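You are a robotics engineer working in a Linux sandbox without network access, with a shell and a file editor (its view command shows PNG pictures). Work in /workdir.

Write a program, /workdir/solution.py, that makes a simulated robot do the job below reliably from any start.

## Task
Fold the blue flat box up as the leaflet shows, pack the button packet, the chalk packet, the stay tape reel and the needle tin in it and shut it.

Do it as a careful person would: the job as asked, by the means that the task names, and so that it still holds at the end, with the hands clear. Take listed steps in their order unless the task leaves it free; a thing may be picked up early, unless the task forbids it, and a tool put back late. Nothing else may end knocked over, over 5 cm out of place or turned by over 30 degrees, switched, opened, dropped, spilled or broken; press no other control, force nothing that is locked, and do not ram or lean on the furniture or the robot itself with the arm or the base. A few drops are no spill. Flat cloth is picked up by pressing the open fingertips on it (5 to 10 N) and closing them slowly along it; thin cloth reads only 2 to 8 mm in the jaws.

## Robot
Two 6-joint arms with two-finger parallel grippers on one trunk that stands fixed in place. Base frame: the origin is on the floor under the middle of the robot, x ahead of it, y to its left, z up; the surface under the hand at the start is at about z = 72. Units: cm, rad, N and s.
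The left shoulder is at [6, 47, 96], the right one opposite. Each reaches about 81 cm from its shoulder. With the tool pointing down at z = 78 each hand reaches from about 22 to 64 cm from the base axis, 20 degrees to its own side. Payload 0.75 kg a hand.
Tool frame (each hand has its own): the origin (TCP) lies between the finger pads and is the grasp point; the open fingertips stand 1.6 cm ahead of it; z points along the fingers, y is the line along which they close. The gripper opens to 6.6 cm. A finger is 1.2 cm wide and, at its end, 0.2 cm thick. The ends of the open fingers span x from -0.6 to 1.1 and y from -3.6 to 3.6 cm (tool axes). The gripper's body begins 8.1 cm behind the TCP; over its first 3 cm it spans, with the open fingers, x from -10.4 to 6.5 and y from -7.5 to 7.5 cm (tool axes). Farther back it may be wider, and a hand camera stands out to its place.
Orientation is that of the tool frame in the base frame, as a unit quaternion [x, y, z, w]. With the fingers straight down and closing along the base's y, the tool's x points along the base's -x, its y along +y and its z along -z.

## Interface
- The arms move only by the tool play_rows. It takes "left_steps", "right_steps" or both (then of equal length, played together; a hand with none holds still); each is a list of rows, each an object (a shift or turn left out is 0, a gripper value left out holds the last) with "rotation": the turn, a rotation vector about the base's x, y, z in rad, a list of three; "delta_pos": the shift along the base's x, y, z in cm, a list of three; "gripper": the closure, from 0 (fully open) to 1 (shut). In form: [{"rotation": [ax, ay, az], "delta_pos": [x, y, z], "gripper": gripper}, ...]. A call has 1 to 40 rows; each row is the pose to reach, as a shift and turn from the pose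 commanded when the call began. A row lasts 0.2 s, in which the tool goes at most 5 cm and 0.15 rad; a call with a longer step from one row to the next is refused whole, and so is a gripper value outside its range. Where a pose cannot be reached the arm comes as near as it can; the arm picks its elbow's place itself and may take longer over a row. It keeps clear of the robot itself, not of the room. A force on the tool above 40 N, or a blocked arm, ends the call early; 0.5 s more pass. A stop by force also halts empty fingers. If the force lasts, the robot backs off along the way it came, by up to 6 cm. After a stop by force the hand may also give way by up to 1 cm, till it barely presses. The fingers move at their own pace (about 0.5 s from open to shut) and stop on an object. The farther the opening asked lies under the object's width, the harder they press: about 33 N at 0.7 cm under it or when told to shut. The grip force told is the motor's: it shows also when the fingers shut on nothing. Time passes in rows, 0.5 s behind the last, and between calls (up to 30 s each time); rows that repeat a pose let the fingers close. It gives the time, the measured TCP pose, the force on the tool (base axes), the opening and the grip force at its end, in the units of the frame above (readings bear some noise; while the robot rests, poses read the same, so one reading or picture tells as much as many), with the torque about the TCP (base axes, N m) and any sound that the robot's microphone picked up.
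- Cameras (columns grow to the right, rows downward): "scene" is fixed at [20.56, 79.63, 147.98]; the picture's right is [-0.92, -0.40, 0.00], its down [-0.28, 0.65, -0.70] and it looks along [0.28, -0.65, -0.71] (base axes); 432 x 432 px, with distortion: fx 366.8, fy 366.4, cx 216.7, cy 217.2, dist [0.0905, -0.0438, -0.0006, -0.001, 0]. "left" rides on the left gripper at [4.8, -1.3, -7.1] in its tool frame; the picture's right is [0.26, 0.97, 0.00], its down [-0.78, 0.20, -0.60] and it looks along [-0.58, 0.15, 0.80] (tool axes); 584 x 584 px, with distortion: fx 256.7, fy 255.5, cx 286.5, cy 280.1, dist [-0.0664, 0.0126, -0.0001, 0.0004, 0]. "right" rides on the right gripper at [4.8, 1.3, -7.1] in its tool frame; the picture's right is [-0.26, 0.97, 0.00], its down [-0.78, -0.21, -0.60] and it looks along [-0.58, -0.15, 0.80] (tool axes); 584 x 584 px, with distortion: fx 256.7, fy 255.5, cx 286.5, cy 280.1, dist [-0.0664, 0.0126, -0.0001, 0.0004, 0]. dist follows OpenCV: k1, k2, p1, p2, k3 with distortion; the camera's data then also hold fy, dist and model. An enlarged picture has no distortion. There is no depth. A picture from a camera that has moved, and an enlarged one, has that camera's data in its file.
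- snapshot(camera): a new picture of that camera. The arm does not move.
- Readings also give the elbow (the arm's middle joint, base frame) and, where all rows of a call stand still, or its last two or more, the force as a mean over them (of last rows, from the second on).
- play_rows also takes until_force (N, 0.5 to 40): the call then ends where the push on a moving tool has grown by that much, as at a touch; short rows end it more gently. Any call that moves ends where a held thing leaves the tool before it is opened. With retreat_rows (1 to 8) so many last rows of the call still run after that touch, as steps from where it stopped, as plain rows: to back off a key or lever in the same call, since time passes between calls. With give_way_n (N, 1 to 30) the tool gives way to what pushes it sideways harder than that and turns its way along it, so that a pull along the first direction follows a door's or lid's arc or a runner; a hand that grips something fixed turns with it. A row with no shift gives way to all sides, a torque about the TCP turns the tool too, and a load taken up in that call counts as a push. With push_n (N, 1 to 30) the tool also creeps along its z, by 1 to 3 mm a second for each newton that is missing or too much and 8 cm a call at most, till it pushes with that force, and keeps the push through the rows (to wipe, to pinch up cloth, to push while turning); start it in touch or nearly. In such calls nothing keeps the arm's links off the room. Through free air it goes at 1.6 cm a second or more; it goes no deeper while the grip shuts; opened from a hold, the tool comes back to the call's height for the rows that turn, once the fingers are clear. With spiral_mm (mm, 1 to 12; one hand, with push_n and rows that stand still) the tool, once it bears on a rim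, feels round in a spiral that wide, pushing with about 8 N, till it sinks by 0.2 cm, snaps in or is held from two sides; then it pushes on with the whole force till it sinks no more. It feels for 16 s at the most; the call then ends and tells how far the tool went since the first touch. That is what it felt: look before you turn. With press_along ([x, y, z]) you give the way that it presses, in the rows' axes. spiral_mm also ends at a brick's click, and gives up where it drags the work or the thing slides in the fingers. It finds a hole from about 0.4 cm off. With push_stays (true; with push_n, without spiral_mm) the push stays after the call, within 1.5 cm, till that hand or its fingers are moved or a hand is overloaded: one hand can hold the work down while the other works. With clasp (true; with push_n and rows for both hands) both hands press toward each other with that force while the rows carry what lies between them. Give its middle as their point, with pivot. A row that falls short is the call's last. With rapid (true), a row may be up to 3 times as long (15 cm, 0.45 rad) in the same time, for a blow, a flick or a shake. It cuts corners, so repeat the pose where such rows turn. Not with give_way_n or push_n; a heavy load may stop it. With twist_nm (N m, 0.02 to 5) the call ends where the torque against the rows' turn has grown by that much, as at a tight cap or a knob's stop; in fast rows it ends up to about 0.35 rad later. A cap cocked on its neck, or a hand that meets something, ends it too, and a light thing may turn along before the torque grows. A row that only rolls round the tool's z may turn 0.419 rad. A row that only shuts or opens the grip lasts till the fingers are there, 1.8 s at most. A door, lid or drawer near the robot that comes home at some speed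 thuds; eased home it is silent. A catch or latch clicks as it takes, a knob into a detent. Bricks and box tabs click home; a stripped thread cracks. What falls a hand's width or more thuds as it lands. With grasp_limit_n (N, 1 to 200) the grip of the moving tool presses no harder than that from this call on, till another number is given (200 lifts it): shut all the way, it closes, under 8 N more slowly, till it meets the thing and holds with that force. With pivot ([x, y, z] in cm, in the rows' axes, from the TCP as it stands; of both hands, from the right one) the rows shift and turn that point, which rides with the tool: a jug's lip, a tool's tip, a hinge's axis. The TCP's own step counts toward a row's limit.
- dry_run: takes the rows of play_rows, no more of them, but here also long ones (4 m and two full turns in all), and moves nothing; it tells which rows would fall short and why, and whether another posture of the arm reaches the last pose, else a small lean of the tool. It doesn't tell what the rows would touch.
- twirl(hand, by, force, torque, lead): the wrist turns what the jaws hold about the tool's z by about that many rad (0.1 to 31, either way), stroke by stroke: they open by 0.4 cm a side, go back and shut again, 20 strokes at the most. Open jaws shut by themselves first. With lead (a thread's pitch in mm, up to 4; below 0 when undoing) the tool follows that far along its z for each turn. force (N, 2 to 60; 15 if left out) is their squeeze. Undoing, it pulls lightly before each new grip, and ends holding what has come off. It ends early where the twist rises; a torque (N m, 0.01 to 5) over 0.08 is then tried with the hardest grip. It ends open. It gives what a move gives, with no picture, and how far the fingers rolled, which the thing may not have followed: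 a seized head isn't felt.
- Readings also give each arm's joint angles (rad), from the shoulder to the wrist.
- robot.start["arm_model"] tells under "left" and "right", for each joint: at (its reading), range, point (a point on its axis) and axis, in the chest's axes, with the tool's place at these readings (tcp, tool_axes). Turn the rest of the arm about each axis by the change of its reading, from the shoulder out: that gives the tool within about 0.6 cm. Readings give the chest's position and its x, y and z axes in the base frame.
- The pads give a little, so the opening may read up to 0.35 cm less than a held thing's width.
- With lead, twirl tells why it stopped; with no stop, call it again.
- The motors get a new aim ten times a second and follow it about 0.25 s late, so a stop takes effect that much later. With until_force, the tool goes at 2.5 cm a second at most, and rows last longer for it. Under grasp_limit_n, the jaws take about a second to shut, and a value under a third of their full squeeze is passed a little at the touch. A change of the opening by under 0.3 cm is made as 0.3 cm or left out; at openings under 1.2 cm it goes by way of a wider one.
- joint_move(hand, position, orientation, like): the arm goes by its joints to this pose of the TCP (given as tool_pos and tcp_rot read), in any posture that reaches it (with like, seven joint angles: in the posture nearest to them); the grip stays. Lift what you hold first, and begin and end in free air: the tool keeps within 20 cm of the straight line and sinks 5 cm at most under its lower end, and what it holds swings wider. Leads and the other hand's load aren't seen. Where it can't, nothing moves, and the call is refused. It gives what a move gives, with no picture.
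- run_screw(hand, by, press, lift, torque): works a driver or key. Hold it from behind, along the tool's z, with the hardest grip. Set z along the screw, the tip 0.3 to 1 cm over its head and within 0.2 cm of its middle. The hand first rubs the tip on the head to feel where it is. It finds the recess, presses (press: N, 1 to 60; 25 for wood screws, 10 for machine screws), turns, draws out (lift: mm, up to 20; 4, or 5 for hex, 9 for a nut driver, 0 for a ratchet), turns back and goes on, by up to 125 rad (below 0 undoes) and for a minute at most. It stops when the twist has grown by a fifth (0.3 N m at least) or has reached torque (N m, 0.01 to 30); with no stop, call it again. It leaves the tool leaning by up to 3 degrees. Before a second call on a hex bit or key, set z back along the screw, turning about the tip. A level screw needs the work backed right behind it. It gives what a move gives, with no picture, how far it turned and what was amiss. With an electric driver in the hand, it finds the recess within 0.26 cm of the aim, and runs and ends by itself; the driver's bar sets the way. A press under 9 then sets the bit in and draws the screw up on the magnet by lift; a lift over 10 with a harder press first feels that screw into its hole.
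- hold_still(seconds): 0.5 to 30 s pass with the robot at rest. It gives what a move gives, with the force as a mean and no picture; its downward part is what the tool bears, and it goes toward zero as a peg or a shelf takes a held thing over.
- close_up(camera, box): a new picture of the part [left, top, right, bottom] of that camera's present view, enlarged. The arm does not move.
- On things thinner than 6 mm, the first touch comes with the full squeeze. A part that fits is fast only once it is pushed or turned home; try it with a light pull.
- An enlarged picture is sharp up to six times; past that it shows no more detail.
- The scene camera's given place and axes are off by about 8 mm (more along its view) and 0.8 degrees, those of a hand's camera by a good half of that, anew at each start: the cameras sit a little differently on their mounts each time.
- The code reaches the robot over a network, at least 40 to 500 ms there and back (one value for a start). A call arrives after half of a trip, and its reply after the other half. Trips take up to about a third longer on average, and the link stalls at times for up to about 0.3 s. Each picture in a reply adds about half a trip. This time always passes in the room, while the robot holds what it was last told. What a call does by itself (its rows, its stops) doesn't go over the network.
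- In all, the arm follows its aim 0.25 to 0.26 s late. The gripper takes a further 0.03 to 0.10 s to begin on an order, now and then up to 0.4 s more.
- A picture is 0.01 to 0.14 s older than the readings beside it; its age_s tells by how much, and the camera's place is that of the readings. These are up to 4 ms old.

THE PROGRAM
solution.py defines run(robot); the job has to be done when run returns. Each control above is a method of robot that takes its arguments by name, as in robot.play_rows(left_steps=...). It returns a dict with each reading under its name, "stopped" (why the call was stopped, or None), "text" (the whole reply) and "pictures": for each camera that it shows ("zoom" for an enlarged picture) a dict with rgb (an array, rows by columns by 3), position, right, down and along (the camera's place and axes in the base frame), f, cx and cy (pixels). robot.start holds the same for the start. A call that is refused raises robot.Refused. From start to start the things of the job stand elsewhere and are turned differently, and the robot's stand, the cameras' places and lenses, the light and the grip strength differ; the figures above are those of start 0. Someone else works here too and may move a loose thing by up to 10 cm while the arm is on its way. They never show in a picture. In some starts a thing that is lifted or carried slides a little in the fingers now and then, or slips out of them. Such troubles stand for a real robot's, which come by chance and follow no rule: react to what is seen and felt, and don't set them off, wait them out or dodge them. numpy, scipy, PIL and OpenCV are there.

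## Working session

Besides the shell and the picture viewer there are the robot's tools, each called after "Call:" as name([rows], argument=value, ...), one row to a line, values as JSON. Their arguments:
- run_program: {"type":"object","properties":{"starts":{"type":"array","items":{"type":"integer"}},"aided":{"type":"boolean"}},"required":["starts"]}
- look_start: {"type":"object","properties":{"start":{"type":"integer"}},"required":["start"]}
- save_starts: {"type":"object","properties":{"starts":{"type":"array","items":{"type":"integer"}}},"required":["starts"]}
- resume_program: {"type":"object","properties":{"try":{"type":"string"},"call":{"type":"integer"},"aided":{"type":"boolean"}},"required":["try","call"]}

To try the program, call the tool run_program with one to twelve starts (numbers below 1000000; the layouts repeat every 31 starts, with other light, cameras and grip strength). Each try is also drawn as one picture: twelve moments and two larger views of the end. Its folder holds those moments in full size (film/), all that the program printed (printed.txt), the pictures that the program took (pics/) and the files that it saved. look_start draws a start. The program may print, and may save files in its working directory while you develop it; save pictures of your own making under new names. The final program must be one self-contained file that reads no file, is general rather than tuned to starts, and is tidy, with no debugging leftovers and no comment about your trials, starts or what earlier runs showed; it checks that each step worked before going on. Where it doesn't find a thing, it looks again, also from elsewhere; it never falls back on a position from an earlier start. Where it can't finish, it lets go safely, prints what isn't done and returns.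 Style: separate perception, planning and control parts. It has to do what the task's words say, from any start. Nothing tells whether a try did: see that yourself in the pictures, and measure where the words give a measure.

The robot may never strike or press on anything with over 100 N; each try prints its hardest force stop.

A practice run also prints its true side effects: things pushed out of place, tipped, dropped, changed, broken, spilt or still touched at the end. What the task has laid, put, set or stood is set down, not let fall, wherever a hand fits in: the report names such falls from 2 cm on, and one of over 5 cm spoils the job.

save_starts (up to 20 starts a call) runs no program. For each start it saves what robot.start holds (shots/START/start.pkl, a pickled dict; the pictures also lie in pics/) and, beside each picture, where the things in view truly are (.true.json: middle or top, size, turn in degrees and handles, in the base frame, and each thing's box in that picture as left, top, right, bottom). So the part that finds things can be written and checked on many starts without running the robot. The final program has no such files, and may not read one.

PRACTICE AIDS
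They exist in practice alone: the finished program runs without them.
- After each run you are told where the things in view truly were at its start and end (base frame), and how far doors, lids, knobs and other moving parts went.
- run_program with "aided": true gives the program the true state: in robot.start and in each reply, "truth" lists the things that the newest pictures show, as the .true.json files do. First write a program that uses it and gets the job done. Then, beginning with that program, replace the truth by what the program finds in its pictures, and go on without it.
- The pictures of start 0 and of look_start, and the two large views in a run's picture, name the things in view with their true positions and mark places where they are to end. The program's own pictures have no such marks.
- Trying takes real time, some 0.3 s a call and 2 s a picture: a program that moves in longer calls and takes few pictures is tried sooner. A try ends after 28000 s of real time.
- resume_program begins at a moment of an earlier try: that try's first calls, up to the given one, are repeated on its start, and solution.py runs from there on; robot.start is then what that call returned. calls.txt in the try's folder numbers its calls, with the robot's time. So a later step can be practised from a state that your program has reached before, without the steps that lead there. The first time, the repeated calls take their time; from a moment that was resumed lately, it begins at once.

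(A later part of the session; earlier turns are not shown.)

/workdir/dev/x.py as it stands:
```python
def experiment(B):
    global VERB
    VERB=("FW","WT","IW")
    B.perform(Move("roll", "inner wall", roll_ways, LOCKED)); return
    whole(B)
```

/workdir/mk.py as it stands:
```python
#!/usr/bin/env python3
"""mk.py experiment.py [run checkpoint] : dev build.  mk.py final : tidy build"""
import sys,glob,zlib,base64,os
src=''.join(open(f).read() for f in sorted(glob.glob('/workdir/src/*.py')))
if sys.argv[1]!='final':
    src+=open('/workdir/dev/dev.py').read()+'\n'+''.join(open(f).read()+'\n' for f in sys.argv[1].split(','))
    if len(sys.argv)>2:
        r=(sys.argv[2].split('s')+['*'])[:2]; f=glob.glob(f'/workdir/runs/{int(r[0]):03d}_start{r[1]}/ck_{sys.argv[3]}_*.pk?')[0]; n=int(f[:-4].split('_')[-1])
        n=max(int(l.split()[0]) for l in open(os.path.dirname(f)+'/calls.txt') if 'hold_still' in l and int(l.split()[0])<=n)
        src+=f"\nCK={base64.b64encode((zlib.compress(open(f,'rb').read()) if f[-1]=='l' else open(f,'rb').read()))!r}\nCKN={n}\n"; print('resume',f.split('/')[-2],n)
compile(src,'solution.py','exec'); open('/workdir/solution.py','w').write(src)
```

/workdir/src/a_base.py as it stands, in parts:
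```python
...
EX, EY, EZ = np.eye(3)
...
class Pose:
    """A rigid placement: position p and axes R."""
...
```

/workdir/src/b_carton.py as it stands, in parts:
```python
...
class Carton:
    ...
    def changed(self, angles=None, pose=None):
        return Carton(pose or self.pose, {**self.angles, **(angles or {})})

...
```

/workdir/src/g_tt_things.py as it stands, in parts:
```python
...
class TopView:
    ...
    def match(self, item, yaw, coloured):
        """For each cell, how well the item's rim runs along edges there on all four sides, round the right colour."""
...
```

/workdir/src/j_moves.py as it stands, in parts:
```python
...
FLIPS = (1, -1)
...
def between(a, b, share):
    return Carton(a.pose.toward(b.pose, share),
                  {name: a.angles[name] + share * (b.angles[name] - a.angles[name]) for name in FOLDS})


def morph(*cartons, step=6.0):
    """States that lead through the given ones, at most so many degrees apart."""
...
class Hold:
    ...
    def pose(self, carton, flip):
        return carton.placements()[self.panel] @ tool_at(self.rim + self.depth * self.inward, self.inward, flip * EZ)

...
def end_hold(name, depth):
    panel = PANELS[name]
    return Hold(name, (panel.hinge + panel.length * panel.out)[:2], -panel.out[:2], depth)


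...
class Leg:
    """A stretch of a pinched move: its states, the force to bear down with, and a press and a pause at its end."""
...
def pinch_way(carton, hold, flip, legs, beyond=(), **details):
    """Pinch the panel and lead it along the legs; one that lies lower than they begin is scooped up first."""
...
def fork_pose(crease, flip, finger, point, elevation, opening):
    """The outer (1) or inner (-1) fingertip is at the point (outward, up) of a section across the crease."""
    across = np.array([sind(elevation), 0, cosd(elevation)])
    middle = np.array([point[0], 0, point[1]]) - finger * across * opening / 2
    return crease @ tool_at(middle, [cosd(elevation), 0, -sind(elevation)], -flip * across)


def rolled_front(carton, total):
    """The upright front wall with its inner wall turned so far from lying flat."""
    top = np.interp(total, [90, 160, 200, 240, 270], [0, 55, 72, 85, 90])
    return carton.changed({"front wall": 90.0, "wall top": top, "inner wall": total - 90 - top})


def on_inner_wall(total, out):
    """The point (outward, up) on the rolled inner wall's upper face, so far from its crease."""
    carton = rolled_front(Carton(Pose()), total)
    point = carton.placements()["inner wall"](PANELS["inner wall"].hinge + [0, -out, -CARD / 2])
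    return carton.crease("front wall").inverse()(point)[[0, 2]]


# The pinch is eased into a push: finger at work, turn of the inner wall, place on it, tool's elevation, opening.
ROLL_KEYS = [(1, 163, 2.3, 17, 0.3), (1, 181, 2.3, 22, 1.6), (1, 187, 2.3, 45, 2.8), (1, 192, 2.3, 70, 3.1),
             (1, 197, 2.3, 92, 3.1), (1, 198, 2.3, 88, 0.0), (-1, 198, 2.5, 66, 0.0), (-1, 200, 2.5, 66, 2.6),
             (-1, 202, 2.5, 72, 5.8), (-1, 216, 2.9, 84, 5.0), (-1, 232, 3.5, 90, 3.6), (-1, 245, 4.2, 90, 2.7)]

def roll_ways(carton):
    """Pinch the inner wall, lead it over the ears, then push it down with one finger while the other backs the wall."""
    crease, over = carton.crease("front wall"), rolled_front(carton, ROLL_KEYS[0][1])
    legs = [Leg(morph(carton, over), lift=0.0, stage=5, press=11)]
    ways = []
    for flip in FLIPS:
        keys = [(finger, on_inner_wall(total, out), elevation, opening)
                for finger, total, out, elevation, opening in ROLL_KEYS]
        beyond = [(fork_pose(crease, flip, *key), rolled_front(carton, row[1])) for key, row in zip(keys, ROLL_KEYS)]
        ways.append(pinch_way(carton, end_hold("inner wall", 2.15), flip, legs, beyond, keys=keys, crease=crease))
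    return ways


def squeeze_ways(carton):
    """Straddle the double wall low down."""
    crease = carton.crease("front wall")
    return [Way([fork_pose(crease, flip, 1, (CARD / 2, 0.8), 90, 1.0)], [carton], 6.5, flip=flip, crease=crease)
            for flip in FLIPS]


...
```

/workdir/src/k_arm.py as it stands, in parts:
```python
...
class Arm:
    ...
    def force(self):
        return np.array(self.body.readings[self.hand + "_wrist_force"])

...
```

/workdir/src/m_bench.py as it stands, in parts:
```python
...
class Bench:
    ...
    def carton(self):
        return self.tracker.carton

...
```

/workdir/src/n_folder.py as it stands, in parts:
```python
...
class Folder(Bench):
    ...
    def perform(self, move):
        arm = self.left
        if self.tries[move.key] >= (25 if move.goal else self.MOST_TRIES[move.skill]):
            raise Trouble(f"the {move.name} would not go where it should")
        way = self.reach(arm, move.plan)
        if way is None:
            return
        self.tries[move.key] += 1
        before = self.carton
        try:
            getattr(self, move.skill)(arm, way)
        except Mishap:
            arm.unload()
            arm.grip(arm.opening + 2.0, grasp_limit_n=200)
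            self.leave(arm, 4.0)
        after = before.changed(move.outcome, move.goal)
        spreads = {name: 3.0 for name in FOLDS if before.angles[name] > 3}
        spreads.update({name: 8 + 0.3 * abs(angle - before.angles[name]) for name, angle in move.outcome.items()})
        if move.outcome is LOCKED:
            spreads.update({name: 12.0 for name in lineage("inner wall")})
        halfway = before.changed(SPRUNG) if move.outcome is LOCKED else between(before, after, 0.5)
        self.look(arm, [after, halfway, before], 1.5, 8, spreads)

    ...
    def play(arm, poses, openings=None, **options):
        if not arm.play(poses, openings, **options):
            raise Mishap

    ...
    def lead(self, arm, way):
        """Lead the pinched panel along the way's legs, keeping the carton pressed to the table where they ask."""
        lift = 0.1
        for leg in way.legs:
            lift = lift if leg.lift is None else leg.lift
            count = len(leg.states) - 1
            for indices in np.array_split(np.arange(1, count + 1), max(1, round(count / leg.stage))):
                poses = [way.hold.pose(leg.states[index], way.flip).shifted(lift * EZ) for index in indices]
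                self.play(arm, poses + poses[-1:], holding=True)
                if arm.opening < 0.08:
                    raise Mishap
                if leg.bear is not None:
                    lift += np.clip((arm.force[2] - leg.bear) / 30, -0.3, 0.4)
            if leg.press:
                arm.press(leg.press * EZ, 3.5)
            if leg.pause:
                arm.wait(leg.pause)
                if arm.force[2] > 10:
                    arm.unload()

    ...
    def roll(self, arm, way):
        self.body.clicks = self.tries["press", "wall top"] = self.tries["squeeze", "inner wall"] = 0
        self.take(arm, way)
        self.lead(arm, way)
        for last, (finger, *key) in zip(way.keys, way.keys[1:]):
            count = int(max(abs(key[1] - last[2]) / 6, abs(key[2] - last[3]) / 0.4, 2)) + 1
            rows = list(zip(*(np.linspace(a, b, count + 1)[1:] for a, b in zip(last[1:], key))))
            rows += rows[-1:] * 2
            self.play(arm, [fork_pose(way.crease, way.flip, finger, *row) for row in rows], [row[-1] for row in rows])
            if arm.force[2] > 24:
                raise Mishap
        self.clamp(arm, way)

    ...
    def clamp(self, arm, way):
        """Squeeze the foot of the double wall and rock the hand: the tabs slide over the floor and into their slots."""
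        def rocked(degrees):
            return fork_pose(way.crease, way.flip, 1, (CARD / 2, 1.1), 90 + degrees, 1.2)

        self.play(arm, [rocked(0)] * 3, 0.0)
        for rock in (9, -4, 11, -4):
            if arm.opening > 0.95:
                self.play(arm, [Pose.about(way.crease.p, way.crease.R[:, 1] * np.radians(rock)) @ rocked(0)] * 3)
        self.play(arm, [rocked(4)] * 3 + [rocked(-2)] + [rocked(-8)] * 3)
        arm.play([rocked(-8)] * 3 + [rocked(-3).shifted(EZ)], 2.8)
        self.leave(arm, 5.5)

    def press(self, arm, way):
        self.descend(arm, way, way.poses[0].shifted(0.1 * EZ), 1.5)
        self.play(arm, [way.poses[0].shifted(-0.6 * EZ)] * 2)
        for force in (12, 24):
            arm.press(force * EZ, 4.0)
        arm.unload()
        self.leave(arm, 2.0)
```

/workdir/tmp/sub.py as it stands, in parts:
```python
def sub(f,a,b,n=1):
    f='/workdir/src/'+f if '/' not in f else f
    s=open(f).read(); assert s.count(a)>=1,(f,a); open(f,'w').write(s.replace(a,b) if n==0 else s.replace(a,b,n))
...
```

```bash
cd /workdir && cat dev/dev.py && cat tmp/h.py && cat src/b_carton.py | sed -n 1,140p && ls runs | tail -8
```

```text
import sys, pickle, time, base64, zlib, traceback
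np.set_printoptions(precision=2, suppress=True, linewidth=170)
LOG=open('log.txt','w'); TRUTH={}; FRESH=[]; NV=[0]
def log(*a):
    print(*a,file=LOG); LOG.flush()
def short(n): return n.replace('blue flat box','').strip() or 'box'
ABBR={n:''.join(w[0] for w in n.split()).upper() for n in FOLDS}; ABBR['lid']='LID'; ABBR['lid flap']='FLAP'
_call=Body.call; CALLS=[]
def _logged(self,control,**a):
    try: r=_call(self,control,**a)
    except Trouble as t: log('   REFUSED',str(t)[:100],{k:np.round(v,2) for k,v in a.items() if k in('position','like')},self.readings['left_joint angles']); raise
    CALLS.append((control,a,{k:v for k,v in r.items() if k not in('pictures','truth')}))
    if r.get('truth'):
        FRESH[:]=[short(t['name']) for t in r['truth']]
        for t in r['truth']: TRUTH[short(t['name'])]=t
    extra=[l[:130] for l in r['text'].split('\n') if not l.startswith(('left_','right_','chest','clock','left joints','right joints','stops so far')) and 'as much as was asked' not in l]
    if control in('play_rows','joint_move','hold_still') and (extra or r['stopped']): log('   !',self.robot._n-1+OFFSET[0],control,r['stopped'] or '',[e for e in extra if not r['stopped'] or r['stopped'][:20] not in e])
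    return r
Body.call=_logged
def fmt(angles): return ' '.join(f'{ABBR[n]}={v:.0f}' for n,v in angles.items() if abs(v)>1.5)
def truth_line():
    if 'box' not in TRUTH: return ''
    b=TRUTH['box']; return f"T({b['centre'][0]},{b['centre'][1]},{b['yaw']:.0f}{' tilt %d'%b['tilt'] if b['tilt'] else ''}) "+fmt({n:TRUTH[n]['now'] for n in FOLDS if n in FRESH and 'now' in TRUTH[n]})
def est(B,tag=''):
    c=B.carton; log(f"#{B.body.robot._n-1} {tag} E({c.pose.p[0]:.1f},{c.pose.p[1]:.1f},{c.pose.yaw:.1f}) {fmt(c.angles)} | {truth_line()}")
def state(B,arm,tag,frame,aim=None):
    p=frame.inverse()@arm.pose; s=''
    if aim is not None: s=f'err {frame.R.T@(arm.pose.p-aim.p)} {np.degrees(frame.R.T@rotvec_of(arm.pose.R@aim.R.T)).round(1)}'
    log(f"#{B.body.robot._n-1} {tag} tip {p([TIP_X,0,TIP_Z])} {s} F {(frame.R.T@arm.force).round(0)} w {arm.opening} g {B.body.readings[arm.hand+'_grip_force']:.0f} | {truth_line()}")
def draw(pic,cam,carton):
    im=pic.rgb.copy(); ch,pts,J,e=edge_evidence(pic,cam,carton,3)
    for uv,m in zip(pic.project(pts,cam),e): cv2.circle(im,tuple(int(v) for v in uv*16),16,(255,255,0) if abs(m)<2.5 else (255,0,0),-1,cv2.LINE_AA,4)
    return im
def save(im,tag):
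    NV[0]+=1; cv2.imwrite(f'v_{NV[0]:03d}_{tag}.jpg',im[...,::-1])
DRAW=False; VERB=0; LAST=[]
_conv=is_convincing
def is_convincing(tracker,pictures,folds):
    r=_conv(tracker,pictures,folds); LAST[:]=[len(pictures),rim_share(tracker,pictures)]
    if not r: log('   unsure',len(pictures),f'{LAST[1]:.2f}',{ABBR[n]:(round(tracker.carton.angles[n]),*map(int,tracker.agreement(pictures,fold=n))) for n in folds})
    if DRAW or not r:
        for p in pictures[-2 if len(pictures)==2 else -1:]: save(draw(p,tracker.camera(p)[0],tracker.carton),'fit')
    return r
_perform=Folder.perform; _glance=Bench.glance; _play=Arm.play; _easiest=easiest; EASE=[None]; NM=[0]; STOP=[None]
def easiest(*a):
    r=_easiest(*a); EASE[0]=(r[0],round(r[2],2)); return r
def diffs(B):
    c=B.carton; b=TRUTH.get('box'); o=[]
    for n in FOLDS:
        t=TRUTH[n].get('now') if n in TRUTH and n in FRESH else None
        if abs(c.angles[n])>2.5 or abs(t or 0)>2.5: o.append(f"{ABBR[n]}{c.angles[n]:.0f}"+(f"/{t:.0f}" if t is not None and abs(t-c.angles[n])>2.5 else '' if t is not None else '?'))
    return f"({c.pose.p[0]:.1f},{c.pose.p[1]:.1f},{c.pose.yaw:.0f})"+(f"[{b['centre'][0]-c.pose.p[0]:.1f},{b['centre'][1]-c.pose.p[1]:.1f},{wrap_deg(b['yaw']-c.pose.yaw):.0f}] " if b else ' ')+' '.join(o)
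class Halt(Exception): pass
def perform(B,move):
    if STOP[0] and STOP[0](B,move): raise Halt
    checkpoint(B,f'm{B.count:02d}',quiet=True); n=B.body.robot._n-1+OFFSET[0]; B.count+=1; NOTE[:]=[]
    try: _perform(B,move)
    finally: log(f"m{B.count-1:02d} #{n} {move.skill} {ABBR.get(move.name,'')}{'>(%.0f,%.0f,%.0f)'%(*move.goal.p[:2],move.goal.yaw) if move.goal else ''} {' '.join(NOTE)} v{LAST[0]}:{LAST[1]:.2f} {diffs(B)}")
LAST[:]=[0,0]; NOTE=[]
def glance(B,arm):
    NOTE.append(f'e{EASE[0]}'); p=B.carton.pose; r=_glance(B,arm); g=pose_gap(p,B.carton.pose)
    if not r or g>.15: NOTE.append(f'glance {g:.2f}' if r else 'MOVED')
    return r
def play(arm,poses,*a,**k):
    r=_play(arm,poses,*a,**k)
    if VERB: R=arm.tracker.carton.pose.R; P=arm.tracker.carton.pose.inverse()@arm.pose; log(f"  #{arm.body.robot._n-1+OFFSET[0]} {arm.hand[0]} {sys._getframe(1).f_code.co_name[:5]}/{sys._getframe(2).f_code.co_name[:5]} tip {P([TIP_X,0,TIP_Z])} el {np.degrees(np.arcsin(-arm.pose.R[2,2])):.0f} B {arm.tracker.carton.pose.R.T[:2]@(np.array(TRUTH['box']['centre'])-arm.tracker.carton.pose.p) if 'box' in TRUTH else ''}{TRUTH['box']['tilt'] if 'box' in TRUTH else ''} F {(R.T@arm.force).round()} M {(R.T@arm.torque).round(1)} w {arm.opening} | "+(truth_line() if VERB is True else ' '.join(f"{ABBR[n]}={TRUTH[n]['now']:.0f}" for n in FOLDS if ABBR[n] in VERB and n in FRESH)))
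    return r
Folder.perform=perform; Bench.glance=glance; Arm.play=play; Bench.count=0
def _mis(self,*a): NOTE.append('MISHAP:'+sys._getframe(1).f_code.co_name+'/'+sys._getframe(2).f_code.co_name)
Mishap.__init__=_mis
def peek(B,point,size=28,tag='peek'):
    w=B.first['scene']; cam=B.tracker.camera(w)[0]; uv=w.project(np.array(point,float),cam); h=size/2*w.focal[0]/np.linalg.norm(point-cam.p)
    c=np.clip(uv-h,0,w.size-1-2*h); r=B.body.call('close_up',camera='scene',box=[int(v) for v in(*c,*(c+2*h))]); save(r['pictures']['zoom']['rgb'],tag)
def handpic(B,arm,tag='hand'): save(B.body.call('snapshot',camera=arm.hand)['pictures'][arm.hand]['rgb'],tag)
def checkpoint(B,name,extra=None,quiet=False):
    B.body.call('hold_still',seconds=0.5); n=B.body.robot._n-1
    t=B.tracker; pose=lambda p:(p.p,p.R)
    d=dict(errors=t.errors,cov=t.cov,carton=(pose(t.carton.pose),t.carton.angles),truth=TRUTH,fresh=FRESH,room=B.room.__dict__,extra=extra,more=dict(count=B.count,tries=dict(B.tries),clicks=B.body.clicks,board=pose(B.board) if B.board else None,items=[(i.pose and pose(i.pose),i.place and pose(i.place)) for i in getattr(B,'items',[])]),readings={k:v for k,v in B.body.readings.items() if k.startswith(('left_','right_'))},start=B.start)
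    open(f'ck_{name}_{n+OFFSET[0]}.pkz','wb').write(zlib.compress(pickle.dumps(d)))
    if not quiet: log('checkpoint',name,n+OFFSET[0])
OFFSET=[0]
class Shim:
    def __init__(s,robot,start): s.__dict__.update(_r=robot,start=start)
    def __getattr__(s,k): return getattr(s._r,k)
def begin(robot,cls=None):
    cls=cls or Folder
    if not globals().get('CK'):
        B=cls(robot); B.start={k:v for k,v in robot.start.items() if k!='truth'}
        B.start['pictures']={k:{**v,'rgb':np.zeros_like(v['rgb'])} for k,v in B.start['pictures'].items()}
        for t in robot.start.get('truth',[]): TRUTH[short(t['name'])]=t; FRESH.append(short(t['name']))
        return B
    d=pickle.loads(zlib.decompress(base64.b64decode(CK))); B=cls(Shim(robot,d['start'])); B.start=d['start']; B.body.readings.update(d['readings'])
    t=B.tracker; t.errors=d['errors']; t.cov=d['cov']; t.carton=Carton(Pose(*d['carton'][0]),d['carton'][1]); TRUTH.update(d['truth']); FRESH[:]=d['fresh']; B.room.__dict__.update(d['room']); B.extra=d['extra']
    m=d.get('more')
    if m: B.count=m['count']; B.tries=Counter(m['tries']); B.body.clicks=m['clicks']; B.board=Pose(*m['board']) if m['board'] else None
    for i,(a,b) in zip(getattr(B,'items',[]),(m or {}).get('items',[])): i.pose=a and Pose(*a); i.place=b and Pose(*b)
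    OFFSET[0]=CKN-(robot._n-1)
    return B
def run(robot):
    t0=time.time(); B=begin(robot,globals().get('Job'))
    try: experiment(B)
    except Halt: log('halt')
    except Trouble as t: log('TROUBLE',t)
    except Exception: log(traceback.format_exc())
    pickle.dump(CALLS,open('calls.pkl','wb'))
    log(f"end #{robot._n-1} clock {B.body.readings['clock']} real {time.time()-t0:.0f}")
exec(open('/workdir/tmp/t.py').read())
run,ck,a,b=sys.argv[1:5]; a,b=int(a),int(b)
B=bench(run,ck); r=run.split('s'); C=pickle.load(open(glob.glob(f'/workdir/runs/{int(r[0]):03d}_start{r[1]}/calls.pkl')[0],'rb')); H=B.carton.pose; I=H.inverse()
for i in range(a,b):
    c,args,rep=C[i]; B.body.readings.update(rep)
    if c!='play_rows': continue
    arm=B.left if 'left_steps' in args else B.right
    t=[I(arm.fingertip(s)) for s in(1,-1)]; t.sort(key=lambda v:-v[2])
    print(i+1,arm.hand[0],*[v.round(1) for v in t],f'el {np.degrees(np.arcsin(-arm.pose.R[2,2])):.0f}','F',(H.R.T@arm.force).round(),arm.opening)
if len(sys.argv)>5:
    w=hook_ways(B.carton)[1]; print([I(w.poses[-1]([TIP_X,s*2.75,TIP_Z])).round(1) for s in(1,-1)])


# ---------------------------------------------------------------- the carton's design

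TABLE_Z = 72.0
CARD = 0.3


class Panel:
    """One stiff piece of the blank, in the blank's flat coordinates (x across, y toward the lid)."""

    def __init__(self, parent, hinge, out, outline):
        self.parent = parent
        self.hinge = np.array([*hinge, 0.0])
        self.out = np.array([*out, 0.0])
        self.axis = np.cross(self.out, EZ)
        self.outline = anticlockwise(outline)
        self.length = float((self.outline @ self.out[:2]).max() - self.hinge @ self.out)


def mirrored(points, sign):
    return [(sign * x, y) for x, y in points]


def both_halves(points):
    return list(points) + mirrored(points, -1)[::-1]


def design_panels():
    panels = {
        "floor": Panel(None, (0, 0), (0, 1), both_halves([(9.15, -7.4), (9.15, 7.4)])),
        "front wall": Panel("floor", (0, -7.4), (0, -1), both_halves([(9.2, -12.1), (9.2, -7.4)])),
        "wall top": Panel("front wall", (0, -12.1), (0, -1), both_halves([(8.8, -12.8), (8.8, -12.1)])),
        "inner wall": Panel("wall top", (0, -12.8), (0, -1), both_halves([(8.55, -17.27), (8.83, -12.8)])),
        "back wall": Panel("floor", (0, 7.4), (0, 1), both_halves([(9.15, 7.4), (9.15, 12.1)])),
        "lid": Panel("back wall", (0, 12.1), (0, 1), both_halves([(8.75, 12.1), (8.75, 25.85)])),
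        "lid flap": Panel("lid", (0, 25.85), (0, 1), both_halves([(8.2, 25.85), (7.15, 29.85)])),
    }
    for name, s in (("left", -1), ("right", 1)):
        panels[name + " side"] = Panel("floor", (s * 9.15, 0), (s, 0), mirrored(
            [(9.15, -7.05), (13.85, -7.05), (13.85, 7.05), (9.15, 7.05)], s))
        panels[name + " front ear"] = Panel(name + " side", (s * 11.55, -7.05), (0, -1), mirrored(
            [(9.45, -7.05), (9.45, -13.05), (12.7, -13.05), (13.7, -11.0), (13.7, -7.05)], s))
        panels[name + " back ear"] = Panel(name + " side", (s * 11.55, 7.05), (0, 1), mirrored(
            [(9.5, 7.05), (13.7, 7.05), (13.7, 10.5), (12.7, 12.45), (9.5, 12.45)], s))
        panels[name + " lid wing"] = Panel("lid", (s * 8.7, 20.3), (s, 0), mirrored(
            [(8.7, 12.7), (9.4, 12.8), (10.2, 13.3), (11.0, 14.2), (11.8, 15.4), (12.6, 17.0),
             (12.6, 23.7), (8.7, 25.2)], s))
    return panels


PANELS = design_panels()
FOLDS = [name for name in PANELS if name != "floor"]
TAB_SPAN = (3.2, 6.85)
SLOTS = [np.array(mirrored([(3.2, -6.95), (6.85, -6.95), (6.85, -6.5), (3.2, -6.5)], s)) for s in (-1, 1)]


def lineage(name):
    """The creases between the floor and this panel."""
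    return [] if name == "floor" else lineage(PANELS[name].parent) + [name]


SIDES, EARS, WINGS = ([name for name in FOLDS if name.endswith(kind)] for kind in ("side", "ear", "wing"))
LOCKED = {name: 90.0 for name in lineage("inner wall") + SIDES + [ear for ear in EARS if "front" in ear]}


def is_rolled(carton):
    """The front wall stays upright only when its inner wall is rolled down over the ears."""
    return carton.angles["front wall"] > 79


def hinge_frame(name, along=0.0):
    """In flat coordinates: origin on the crease, x out over the panel, z out of its inner face."""
    panel = PANELS[name]
    return Pose(panel.hinge + along * panel.axis, np.column_stack([panel.out, -panel.axis, EZ]))


class Carton:
    """Where the carton is (pose of its floor's mid-plane) and how far each crease is folded."""

    def __init__(self, pose, angles=None):
        self.pose = pose
        self.angles = {name: 0.0 for name in FOLDS}
        self.angles.update(angles or {})

    @staticmethod
    def on_table(x, y, yaw, angles=None):
        return Carton(Pose([x, y, TABLE_Z + CARD / 2], turn_deg(EZ, yaw)), angles)

    def changed(self, angles=None, pose=None):
        return Carton(pose or self.pose, {**self.angles, **(angles or {})})

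    def placements(self):
        """For each panel, the pose that takes its flat coordinates to the base frame."""
        placed = {"floor": self.pose}
        for name in FOLDS:
            panel = PANELS[name]
            placed[name] = placed[panel.parent] @ Pose.about(panel.hinge, panel.axis * np.radians(self.angles[name]))
        return placed

    def crease(self, name, along=0.0):
        """The crease's frame in the base frame, as it rides on the parent panel."""
        return self.placements()[PANELS[name].parent] @ hinge_frame(name, along)

    def corners(self):
        placed = self.placements()
        return {name: placed[name](np.pad(PANELS[name].outline, ((0, 0), (0, 1)))) for name in PANELS}


# ---------------------------------------------------------------- the things to be packed

ITEM_HEIGHT = 1.7


class Item:
    """A thing to pack: its size, the range of its tints, and where it lies (pose of the middle of its foot)."""

    def __init__(self, name, length, width, green, yellow):
        self.name, self.length, self.width, self.green, self.yellow = name, length, width, green, yellow
        self.is_round, self.pose, self.place = length == width, None, None

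    def has_tint(self, tint):
        low, high = zip(self.green, self.yellow)
        return ((tint > low) & (tint < high)).all(-1)

    def outline(self, count=40):
        """Points round the rim, and the outward direction at each."""
        if self.is_round:
            normals = spin(2, np.arange(count) * 2 * np.pi / count)[..., 0]
            return normals * self.width / 2, normals
        normals = np.repeat([EX, EY, -EX, -EY], count // 4, axis=0)
        along = np.cross(EZ, normals) * np.tile(np.linspace(-0.85, 0.85, count // 4), 4)[:, None]
        return (normals + along) * [self.length / 2, self.width / 2, 0], normals


def wanted_items():
    return [Item("button packet", 5.2, 3.8, (-3.0, -0.42), (-0.5, 3.0)),
            Item("needle tin", 4.1, 4.1, (0.2, 3.0), (-0.6, 0.6)),
            Item("chalk packet", 4.8, 4.2, (-0.3, 0.12), (-0.1, 3.0)),
            Item("stay tape reel", 4.4, 4.4, (-0.2, 0.1), (-0.3, 0.25))]
065_start47
066_start47
067_start47
068_start47
069_start33
070_start62
070_start67
071_start67
```

```bash
cd /workdir && cat runs/071_start67/log.txt | cut -c1-200; ls runs/071_start67 runs/071_start67/film | head -40
```

```text
  #409 l glide/desce tip [ 0.25 -9.62  9.74] el 79 B [0.41 0.43]0 F [0. 0. 2.] M [0.1 0.  0. ] w 2.0 | FW=41 WT=59 IW=2
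  #410 l glide/settl tip [-0.21 -9.68  8.92] el 80 B [0.41 0.43]0 F [-2.  1.  1.] M [-0. -0. -0.] w 2.0 | FW=41 WT=59 IW=2
  #411 l glide/settl tip [-0.07 -9.77  9.02] el 80 B [0.41 0.43]0 F [-3.  2.  0.] M [ 0. -0.  0.] w 2.0 | FW=41 WT=59 IW=2
  #412 l glide/take tip [  0.12 -10.33   6.22] el 80 B [0.41 0.43]0 F [-1.  2.  1.] M [0. 0. 0.] w 2.0 | FW=41 WT=59 IW=2
  #413 l play/take tip [  0.02 -10.32   6.21] el 80 B [0.42 0.52]0 F [-1.  1.  1.] M [-0.  -0.2  0.1] w 0.18 | FW=40 WT=59 IW=1
  #414 l play/lead tip [ 0.07 -7.89  6.92] el 49 B [0.39 0.23]1 F [ 1. -1.  2.] M [0.1 0.  0. ] w 0.18 | FW=59 WT=69 IW=2
  #415 l play/lead tip [-0.26 -4.62  5.74] el 17 B [-0.1   1.29]0 F [-2. -1.  2.] M [ 0.2 -0.  -0.1] w 0.18 | FW=77 WT=81 IW=5
  #416 l press/lead tip [-0.18 -4.67  5.64] el 17 B [0.1  1.26]0 F [-2.  0.  5.] M [ 0.1 -0.2  0.1] w 0.18 | FW=77 WT=81 IW=5
  #417 l press/lead tip [-0.16 -4.68  5.6 ] el 16 B [0.1  1.26]0 F [-4.  0.  9.] M [-0.1 -0.2  0.1] w 0.18 | FW=76 WT=83 IW=5
  #418 l press/lead tip [-0.17 -4.67  5.56] el 16 B [0.1  1.26]0 F [ 0. -1.  9.] M [-0.3 -0.2  0.2] w 0.18 | FW=76 WT=83 IW=5
  #419 l play/roll tip [-0.3  -4.24  4.09] el 22 B [0.01 1.37]0 F [2. 1. 5.] M [-0.3 -0.  -0. ] w 1.77 | FW=74 WT=97 IW=8
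  #420 l play/roll tip [-0.29 -3.7   3.91] el 45 B [0.01 1.37]0 F [-2.  1. 11.] M [-0.4  0.1 -0.1] w 2.65 | FW=74 WT=96 IW=10
  #421 l play/roll tip [-0.   -3.23  4.35] el 71 B [0.2  1.25]0 F [-4.  1. 18.] M [-0.4  0.3 -0.1] w 3.07 | FW=74 WT=94 IW=12
  #422 l play/roll tip [ 0.03 -3.16  4.92] el 88 B [0.2  1.25]0 F [-10.   1.  25.] M [-0.5  0.3  0. ] w 2.96 | FW=74 WT=93 IW=15
  #423 l unloa/perfo tip [-0.36 -3.13  5.  ] el 87 B [-0.09  1.39]0 F [ 2. -0.  6.] M [-0.1  0.   0.1] w 2.96 | FW=74 WT=96 IW=10
  #424 l grip/perfo tip [-0.39 -3.11  5.04] el 87 B [-0.1   0.38]0 F [3. 1. 7.] M [-0.2 -0.   0. ] w 4.94 | FW=74 WT=96 IW=10
  #425 l glide/leave tip [-1.39 -3.04  8.01] el 86 B [-0.92  2.99]0 F [ 0. -0. -3.] M [ 0.  -0.1  0.1] w 4.97 | FW=56 WT=61 IW=2
  #426 l glide/leave tip [-0.33 -3.49 12.11] el 87 B [-0.92  2.99]0 F [-0.  1. -2.] M [-0.1 -0.  -0. ] w 6.55 | FW=52 WT=59 IW=2
m18 #406 roll IW e(0, 0.87) MISHAP:roll/perform v2:0.92 (37.6,39.6,5)[0.4,0.4,0] FW53 WT59 LS87/84 LFE90 LBE86 RS86 RFE89 RBE88
end #25 clock 860.8 real 45
runs/071_start67:
calls.pkl
calls.txt
ck_m18_406.pkz
film
film.png
log.txt
pics
printed.txt
solution.py

runs/071_start67/film:
00_0s.png
01_24s.png
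02_51s.png
03_85s.png
04_137s.png
05_174s.png
06_238s.png
07_311s.png
08_390s.png
09_563s.png
10_701s.png
11_861s.png
```

```bash
cd /workdir && mkdir -p bak/c9 && cp -r src dev bak/c9/ && cat tmp/sub.py && python3 - <<'E'
exec(open('tmp/sub.py').read())
between('src/j_moves.py','def roll_ways(carton):','def squeeze_ways','''def roll_ways(carton):
    """Pinch the inner wall, lead it over the ears, then push it down with one finger while the other backs the wall.

    The tray yields to the rising wall by sliding, so it is pressed down and drawn along till that stands upright.
    """
    drawn = carton.changed(pose=carton.pose @ Pose(1.8 * EY))
    crease, over = drawn.crease("front wall"), [rolled_front(state, ROLL_KEYS[0][1]) for state in (carton, drawn)]
    legs = [Leg(morph(carton, over[0]), lift=0.0, stage=5, press=11), Leg(morph(*over, step=4), bear=11, stage=1, press=11)]
    ways = []
    for flip in FLIPS:
        keys = [(finger, on_inner_wall(total, out), elevation, opening)
                for finger, total, out, elevation, opening in ROLL_KEYS]
        beyond = [(fork_pose(crease, flip, *key), rolled_front(drawn, row[1])) for key, row in zip(keys, ROLL_KEYS)]
        ways.append(pinch_way(carton, end_hold("inner wall", 2.15), flip, legs, beyond, keys=keys, crease=crease))
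    return ways


''')
sub('src/n_folder.py','''                arm.press(leg.press * EZ, 3.5)
''','''                arm.press(leg.press * EZ, 3.5)
                lift = arm.pose.p[2] - way.hold.pose(leg.states[-1], way.flip).p[2]
''')
sub('src/n_folder.py','before.changed(move.outcome, move.goal)','before.changed(move.outcome, way.states[-1].pose)')
E
sed -n '/^def roll_ways/,/^def squeeze_ways/p' src/j_moves.py | tail -8; ./mk.py dev/pk.py,dev/x.py 70s67 m18
```

```text
def sub(f,a,b,n=1):
    f='/workdir/src/'+f if '/' not in f else f
    s=open(f).read(); assert s.count(a)>=1,(f,a); open(f,'w').write(s.replace(a,b) if n==0 else s.replace(a,b,n))
def between(f,a,b,new):
    f='/workdir/src/'+f if '/' not in f else f
    s=open(f).read(); i=s.index(a); j=s.index(b,i) if b else len(s); open(f,'w').write(s[:i]+new+s[j:])
        keys = [(finger, on_inner_wall(total, out), elevation, opening)
                for finger, total, out, elevation, opening in ROLL_KEYS]
        beyond = [(fork_pose(crease, flip, *key), rolled_front(drawn, row[1])) for key, row in zip(keys, ROLL_KEYS)]
        ways.append(pinch_way(carton, end_hold("inner wall", 2.15), flip, legs, beyond, keys=keys, crease=crease))
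    return ways


def squeeze_ways(carton):
resume 070_start67 405
```

Call:
resume_program(try="070_start67", call=405, aided=true)

```text
start 67: the program ran to its end; ended at 885 s after 39 calls; force stops 1, the hardest at 46 N; side effects: none; picture: runs/072_start67/film.png
truly, at the start (base frame, cm): blue flat box middle [42.1, 18.7, 72.1], turned -25.0 degrees; button packet middle [38.5, -17.8, 73.6], turned -119.0 degrees; blue flat box inside top [42.2, 18.8, 72.3], turned -25.0 degrees; chalk packet middle [41.8, -29.6, 73.6], turned -119.0 degrees; stay tape reel middle [34.3, -25.3, 73.6], turned -119.0 degrees; needle tin middle [46.0, -22.1, 73.6], turned -119.0 degrees; blue flat box wall top middle [36.9, 7.3, 72.1], turned to -0.0 degrees (shut 90.0, open 0.0); blue flat box inner wall middle [35.8, 4.9, 72.1], turned to 0.0 degrees (shut 90.0, open 0.0); blue flat box front wall middle [38.1, 9.8, 72.1], turned to -0.0 degrees (shut 90.0, open 0.0); blue flat box left front ear middle [27.5, 14.4, 72.1], turned to -0.0 degrees (shut 90.0, open 0.0); blue flat box right front ear middle [48.4, 4.8, 72.1], turned to -0.0 degrees (shut 90.0, open 0.0); blue flat box left side middle [31.6, 23.5, 72.1], turned to 0.0 degrees (shut 90.0, open 0.0); blue flat box right side middle [52.6, 13.9, 72.1], turned to 0.0 degrees (shut 90.0, open 0.0); trimmings board middle [40.1, -23.7, 72.4], turned -119.0 degrees; blue flat box back wall middle [46.2, 27.6, 72.1], turned to -0.0 degrees (shut 90.0, open 0.0); blue flat box left back ear middle [35.7, 32.3, 72.1], turned to 0.0 degrees (shut 90.0, open 0.0)
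truly, at the end (base frame, cm): blue flat box middle [39.2, 42.3, 72.2], turned 6.0 degrees; button packet middle [38.5, -17.8, 73.6], turned -119.0 degrees; blue flat box inside top [39.2, 42.5, 72.3], turned 6.0 degrees; chalk packet middle [41.8, -29.6, 73.6], turned -119.0 degrees; stay tape reel middle [34.3, -25.3, 73.6], turned -119.0 degrees; needle tin middle [46.0, -22.1, 73.6], turned -119.0 degrees; blue flat box inner wall middle [40.3, 31.9, 78.8], turned to -0.9 degrees (shut 90.0, open 0.0); blue flat box right side middle [48.6, 43.3, 74.5], turned to 84.0 degrees (shut 90.0, open 0.0); blue flat box right front ear middle [46.4, 35.9, 74.8], turned to 88.9 degrees (shut 90.0, open 0.0); blue flat box wall top middle [40.3, 32.0, 76.2], turned to 36.1 degrees (shut 90.0, open 0.0); blue flat box right back ear middle [45.2, 50.2, 74.8], turned to 86.9 degrees (shut 90.0, open 0.0); blue flat box front wall middle [40.1, 33.5, 74.0], turned to 51.9 degrees (shut 90.0, open 0.0); blue flat box left front ear middle [33.5, 34.6, 74.8], turned to 90.3 degrees (shut 90.0, open 0.0); blue flat box back wall middle [38.2, 52.0, 72.2], turned to -0.0 degrees (shut 90.0, open 0.0); blue flat box left back ear middle [31.7, 48.8, 74.8], turned to 84.9 degrees (shut 90.0, open 0.0); blue flat box left side middle [29.8, 41.3, 74.5], turned to 83.4 degrees (shut 90.0, open 0.0)
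truly, parts that move: blue flat box wall top turns from 90 (shut) to 0 (open) degrees: -0 at the start, -0 to 97.6 on the way, 36.1 at the end; blue flat box inner wall turns from 90 (shut) to 0 (open) degrees: 0 at the start, -5.6 to 10.9 on the way, -0.9 at the end; blue flat box front wall turns from 90 (shut) to 0 (open) degrees: -0 at the start, -0 to 91.3 on the way, 51.9 at the end; blue flat box left front ear turns from 90 (shut) to 0 (open) degrees: -0 at the start, -0 to 106 on the way, 90.3 at the end; blue flat box right front ear turns from 90 (shut) to 0 (open) degrees: -0 at the start, -0 to 111.3 on the way, 88.9 at the end; blue flat box left side turns from 90 (shut) to 0 (open) degrees: 0 at the start, 0 to 91.6 on the way, 83.4 at the end; blue flat box right side turns from 90 (shut) to 0 (open) degrees: 0 at the start, 0 to 91.6 on the way, 84 at the end; blue flat box back wall turns from 90 (shut) to 0 (open) degrees: -0 at the start, -0.1 to 1 on the way, -0 at the end
```

```bash
cd /workdir && cat runs/072_start67/log.txt | cut -c1-170 | tail -22
```

```text
  #422 l press/lead tip [-0.18 -2.94  5.46] el 17 B [0.04 1.75]0 F [ 3. -0.  9.] M [-0.6 -0.1  0.2] w 0.21 | FW=90 WT=78 IW=-2
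  #423 l press/lead tip [-0.19 -2.97  5.46] el 17 B [0.04 1.75]0 F [-1.  0. 12.] M [-0.6 -0.1  0.1] w 0.21 | FW=90 WT=79 IW=-2
  #424 l play/roll tip [-0.18 -2.6   3.79] el 23 B [0.06 1.95]0 F [ 1. -1.  6.] M [ 0.2 -0.1 -0.1] w 1.72 | FW=85 WT=96 IW=7
  #425 l play/roll tip [-0.   -1.42  3.4 ] el 46 B [0.18 2.14]0 F [ 1. -1.  0.] M [-0.1 -0.1 -0. ] w 2.83 | FW=89 WT=96 IW=7
  #426 l play/roll tip [-0.24 -0.86  3.96] el 70 B [-0.11  2.17]0 F [1. 1. 0.] M [-0.1  0.1  0.1] w 3.12 | FW=87 WT=95 IW=7
  #427 l play/roll tip [-0.03 -1.16  4.77] el 88 B [0.06 1.95]0 F [-3.  2.  4.] M [-0.1  0.  -0. ] w 3.12 | FW=85 WT=95 IW=7
  #428 l play/roll tip [ 0.17 -2.53  4.44] el 89 B [0.27 2.03]0 F [-2.  3.  4.] M [0.  0.1 0. ] w 0.0 | FW=85 WT=95 IW=10
  #429 l play/roll tip [ 0.31 -3.05  4.49] el 66 B [0.4  1.41]0 F [ 0. -0.  4.] M [0.1 0.  0. ] w 0.0 | FW=86 WT=95 IW=9
  #430 l play/roll tip [ 0.04 -3.21  4.36] el 66 B [0.21 1.43]0 F [2. 2. 2.] M [-0.   0.1 -0.1] w 2.57 | FW=87 WT=98 IW=11
  #431 l play/roll tip [-0.58 -5.42  4.63] el 72 B [-0.21  1.28]0 F [-1. -1. -0.] M [-0.  -0.1 -0. ] w 5.85 | FW=57 WT=69 IW=2
  #432 l play/roll tip [ 0.13 -4.91  3.89] el 84 B [0.04 3.56]0 F [-3.  1.  2.] M [-0.1  0.1 -0.1] w 5.07 | FW=46 WT=61 IW=2
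  #433 l play/roll tip [ 0.01 -4.24  2.11] el 90 B [-0.06  5.39]0 F [-2.  2.  2.] M [-0.   0.1 -0.1] w 3.64 | FW=42 WT=59 IW=2
  #434 l play/roll tip [-0.03 -4.38  1.02] el 90 B [-0.05  5.48]0 F [-3.  4.  2.] M [ 0.   0.1 -0. ] w 2.73 | FW=43 WT=59 IW=2
  #435 l play/clamp tip [ 0.82 -4.88  1.97] el 89 B [0.7  3.19]0 F [-2.  6. 19.] M [ 0.4  0.3 -0.1] w 0.26 | FW=84 WT=23 IW=-6
   ! 436 play_rows stopped in row 6 (left hand): the force on the tool passed its limit at 46 N (the readings are from after the stop); the commanded pose is now the meas
  #436 l play/clamp tip [ 0.78 -4.83  2.01] el 87 B [0.78 2.98]0 F [-3.  1.  3.] M [ 0.1 -0.1  0.1] w 0.21 | FW=90 WT=16 IW=-4
  #437 l unloa/perfo tip [ 0.74 -4.79  2.03] el 87 B [0.79 3.08]0 F [ 1.  1. -0.] M [ 0.1 -0.3 -0. ] w 0.21 | FW=90 WT=15 IW=-4
  #438 l grip/perfo tip [ 0.61 -4.77  2.  ] el 87 B [0.67 4.7 ]0 F [ 1. -0.  0.] M [ 0. -0.  0.] w 2.21 | FW=56 WT=34 IW=-1
  #439 l glide/leave tip [ 0.1  -4.54  5.27] el 88 B [0.51 5.12]0 F [-0. -0. -3.] M [-0.1 -0.  -0. ] w 2.21 | FW=54 WT=36 IW=-1
  #440 l glide/leave tip [ 0.54 -4.72 12.17] el 88 B [0.51 5.12]0 F [ 0. -1. -3.] M [-0.1 -0.1 -0. ] w 6.55 | FW=52 WT=36 IW=-1
m18 #406 roll IW e(0, 0.87) MISHAP:play/clamp v2:0.90 (38.8,41.9,5)[0.4,0.4,1] FW53 WT41/36 IW-8/-1 LS86/83 LFE90 LBE86 RS85 RFE89 RBE88
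end #39 clock 885.0 real 84
```

```bash
cd /workdir && python3 - <<'E'
exec(open('tmp/sub.py').read())
between('src/j_moves.py','ROLL_KEYS = ','\n\ndef roll_ways','''ROLL_KEYS = [(1, 163, 1.8, 17, 0.3), (1, 181, 1.8, 22, 1.8), (1, 188, 1.8, 45, 3.3), (1, 195, 1.8, 70, 3.6),
             (1, 201, 1.8, 92, 3.6), (1, 203, 1.8, 86, 0.0), (-1, 203, 1.9, 58, 0.0), (-1, 205, 1.8, 58, 2.6),
             (-1, 207, 2.0, 68, 5.6), (-1, 218, 2.6, 84, 4.9), (-1, 232, 3.3, 90, 3.5), (-1, 245, 4.1, 90, 2.7)]
''')
sub('src/j_moves.py','end_hold("inner wall", 2.15)','end_hold("inner wall", 2.65)')
between('src/n_folder.py','            count = int(max(abs(key[1]','        self.clamp(arm, way)','''            count = int(max(abs(key[1] - last[2]) / 6, abs(key[2] - last[3]) / 0.4, 2)) + 1
            rows = list(zip(*(np.linspace(a, b, count + 1)[1:] for a, b in zip(last[1:], key))))
            for part in (rows[:count // 3] + rows[count // 3 - 1:count // 3], rows[count // 3:] + rows[-1:] * 2):
                self.play(arm, [fork_pose(way.crease, way.flip, finger, *row) for row in part], [row[-1] for row in part])
                if arm.force[2] > 27:
                    raise Mishap
''')
sub('src/n_folder.py','''        self.play(arm, [rocked(0)] * 3, 0.0)
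''','''        self.play(arm, [rocked(0)] * 3, 0.0)
        if arm.opening < 0.5:
            raise Mishap
''')
E
cat > tmp/r.py <<'E'
import re,sys,numpy as np
L=open(sys.argv[1]).read().split('\n'); b0=None
for l in L:
    m=re.match(r'\s+#(\d+) l (\S+) tip \[(.*?)\] el (\d+) B \[(.*?)\](\d*) F \[(.*?)\] M \[(.*?)\] w (\S+) \| (.*)',l)
    if not m:
        if l.strip(): print(l[:150])
        continue
    t=np.array(m[3].split(),float); el=np.radians(float(m[4])); b=np.array(m[5].split(),float); w=float(m[9]); a=dict(re.findall(r'(\w+)=(-?\d+)',m[10])); b0=b if b0 is None else b0
    if 'FW' not in a or 'WT' not in a: print(m[1],m[2],m[10]); continue
    f,wt=np.radians(float(a['FW'])),np.radians(float(a['WT'])); c=np.array([-7.4+b[1]-b0[1],0])+4.7*np.array([-np.cos(f),np.sin(f)])+.67*np.array([-np.cos(f+wt),np.sin(f+wt)])
    ac=np.array([-np.sin(el),np.cos(el)])*w/2
    print(m[1],m[2][:10],'el',m[4],'w',w,'out',(t[1:]+ac-c).round(1),'in',(t[1:]-ac-c).round(1),'B',round(b[1]-b0[1],1),'Fz',m[7].split()[2],m[10])
E
./mk.py dev/pk.py,dev/x.py 70s67 m18
```

```text
resume 070_start67 405
```

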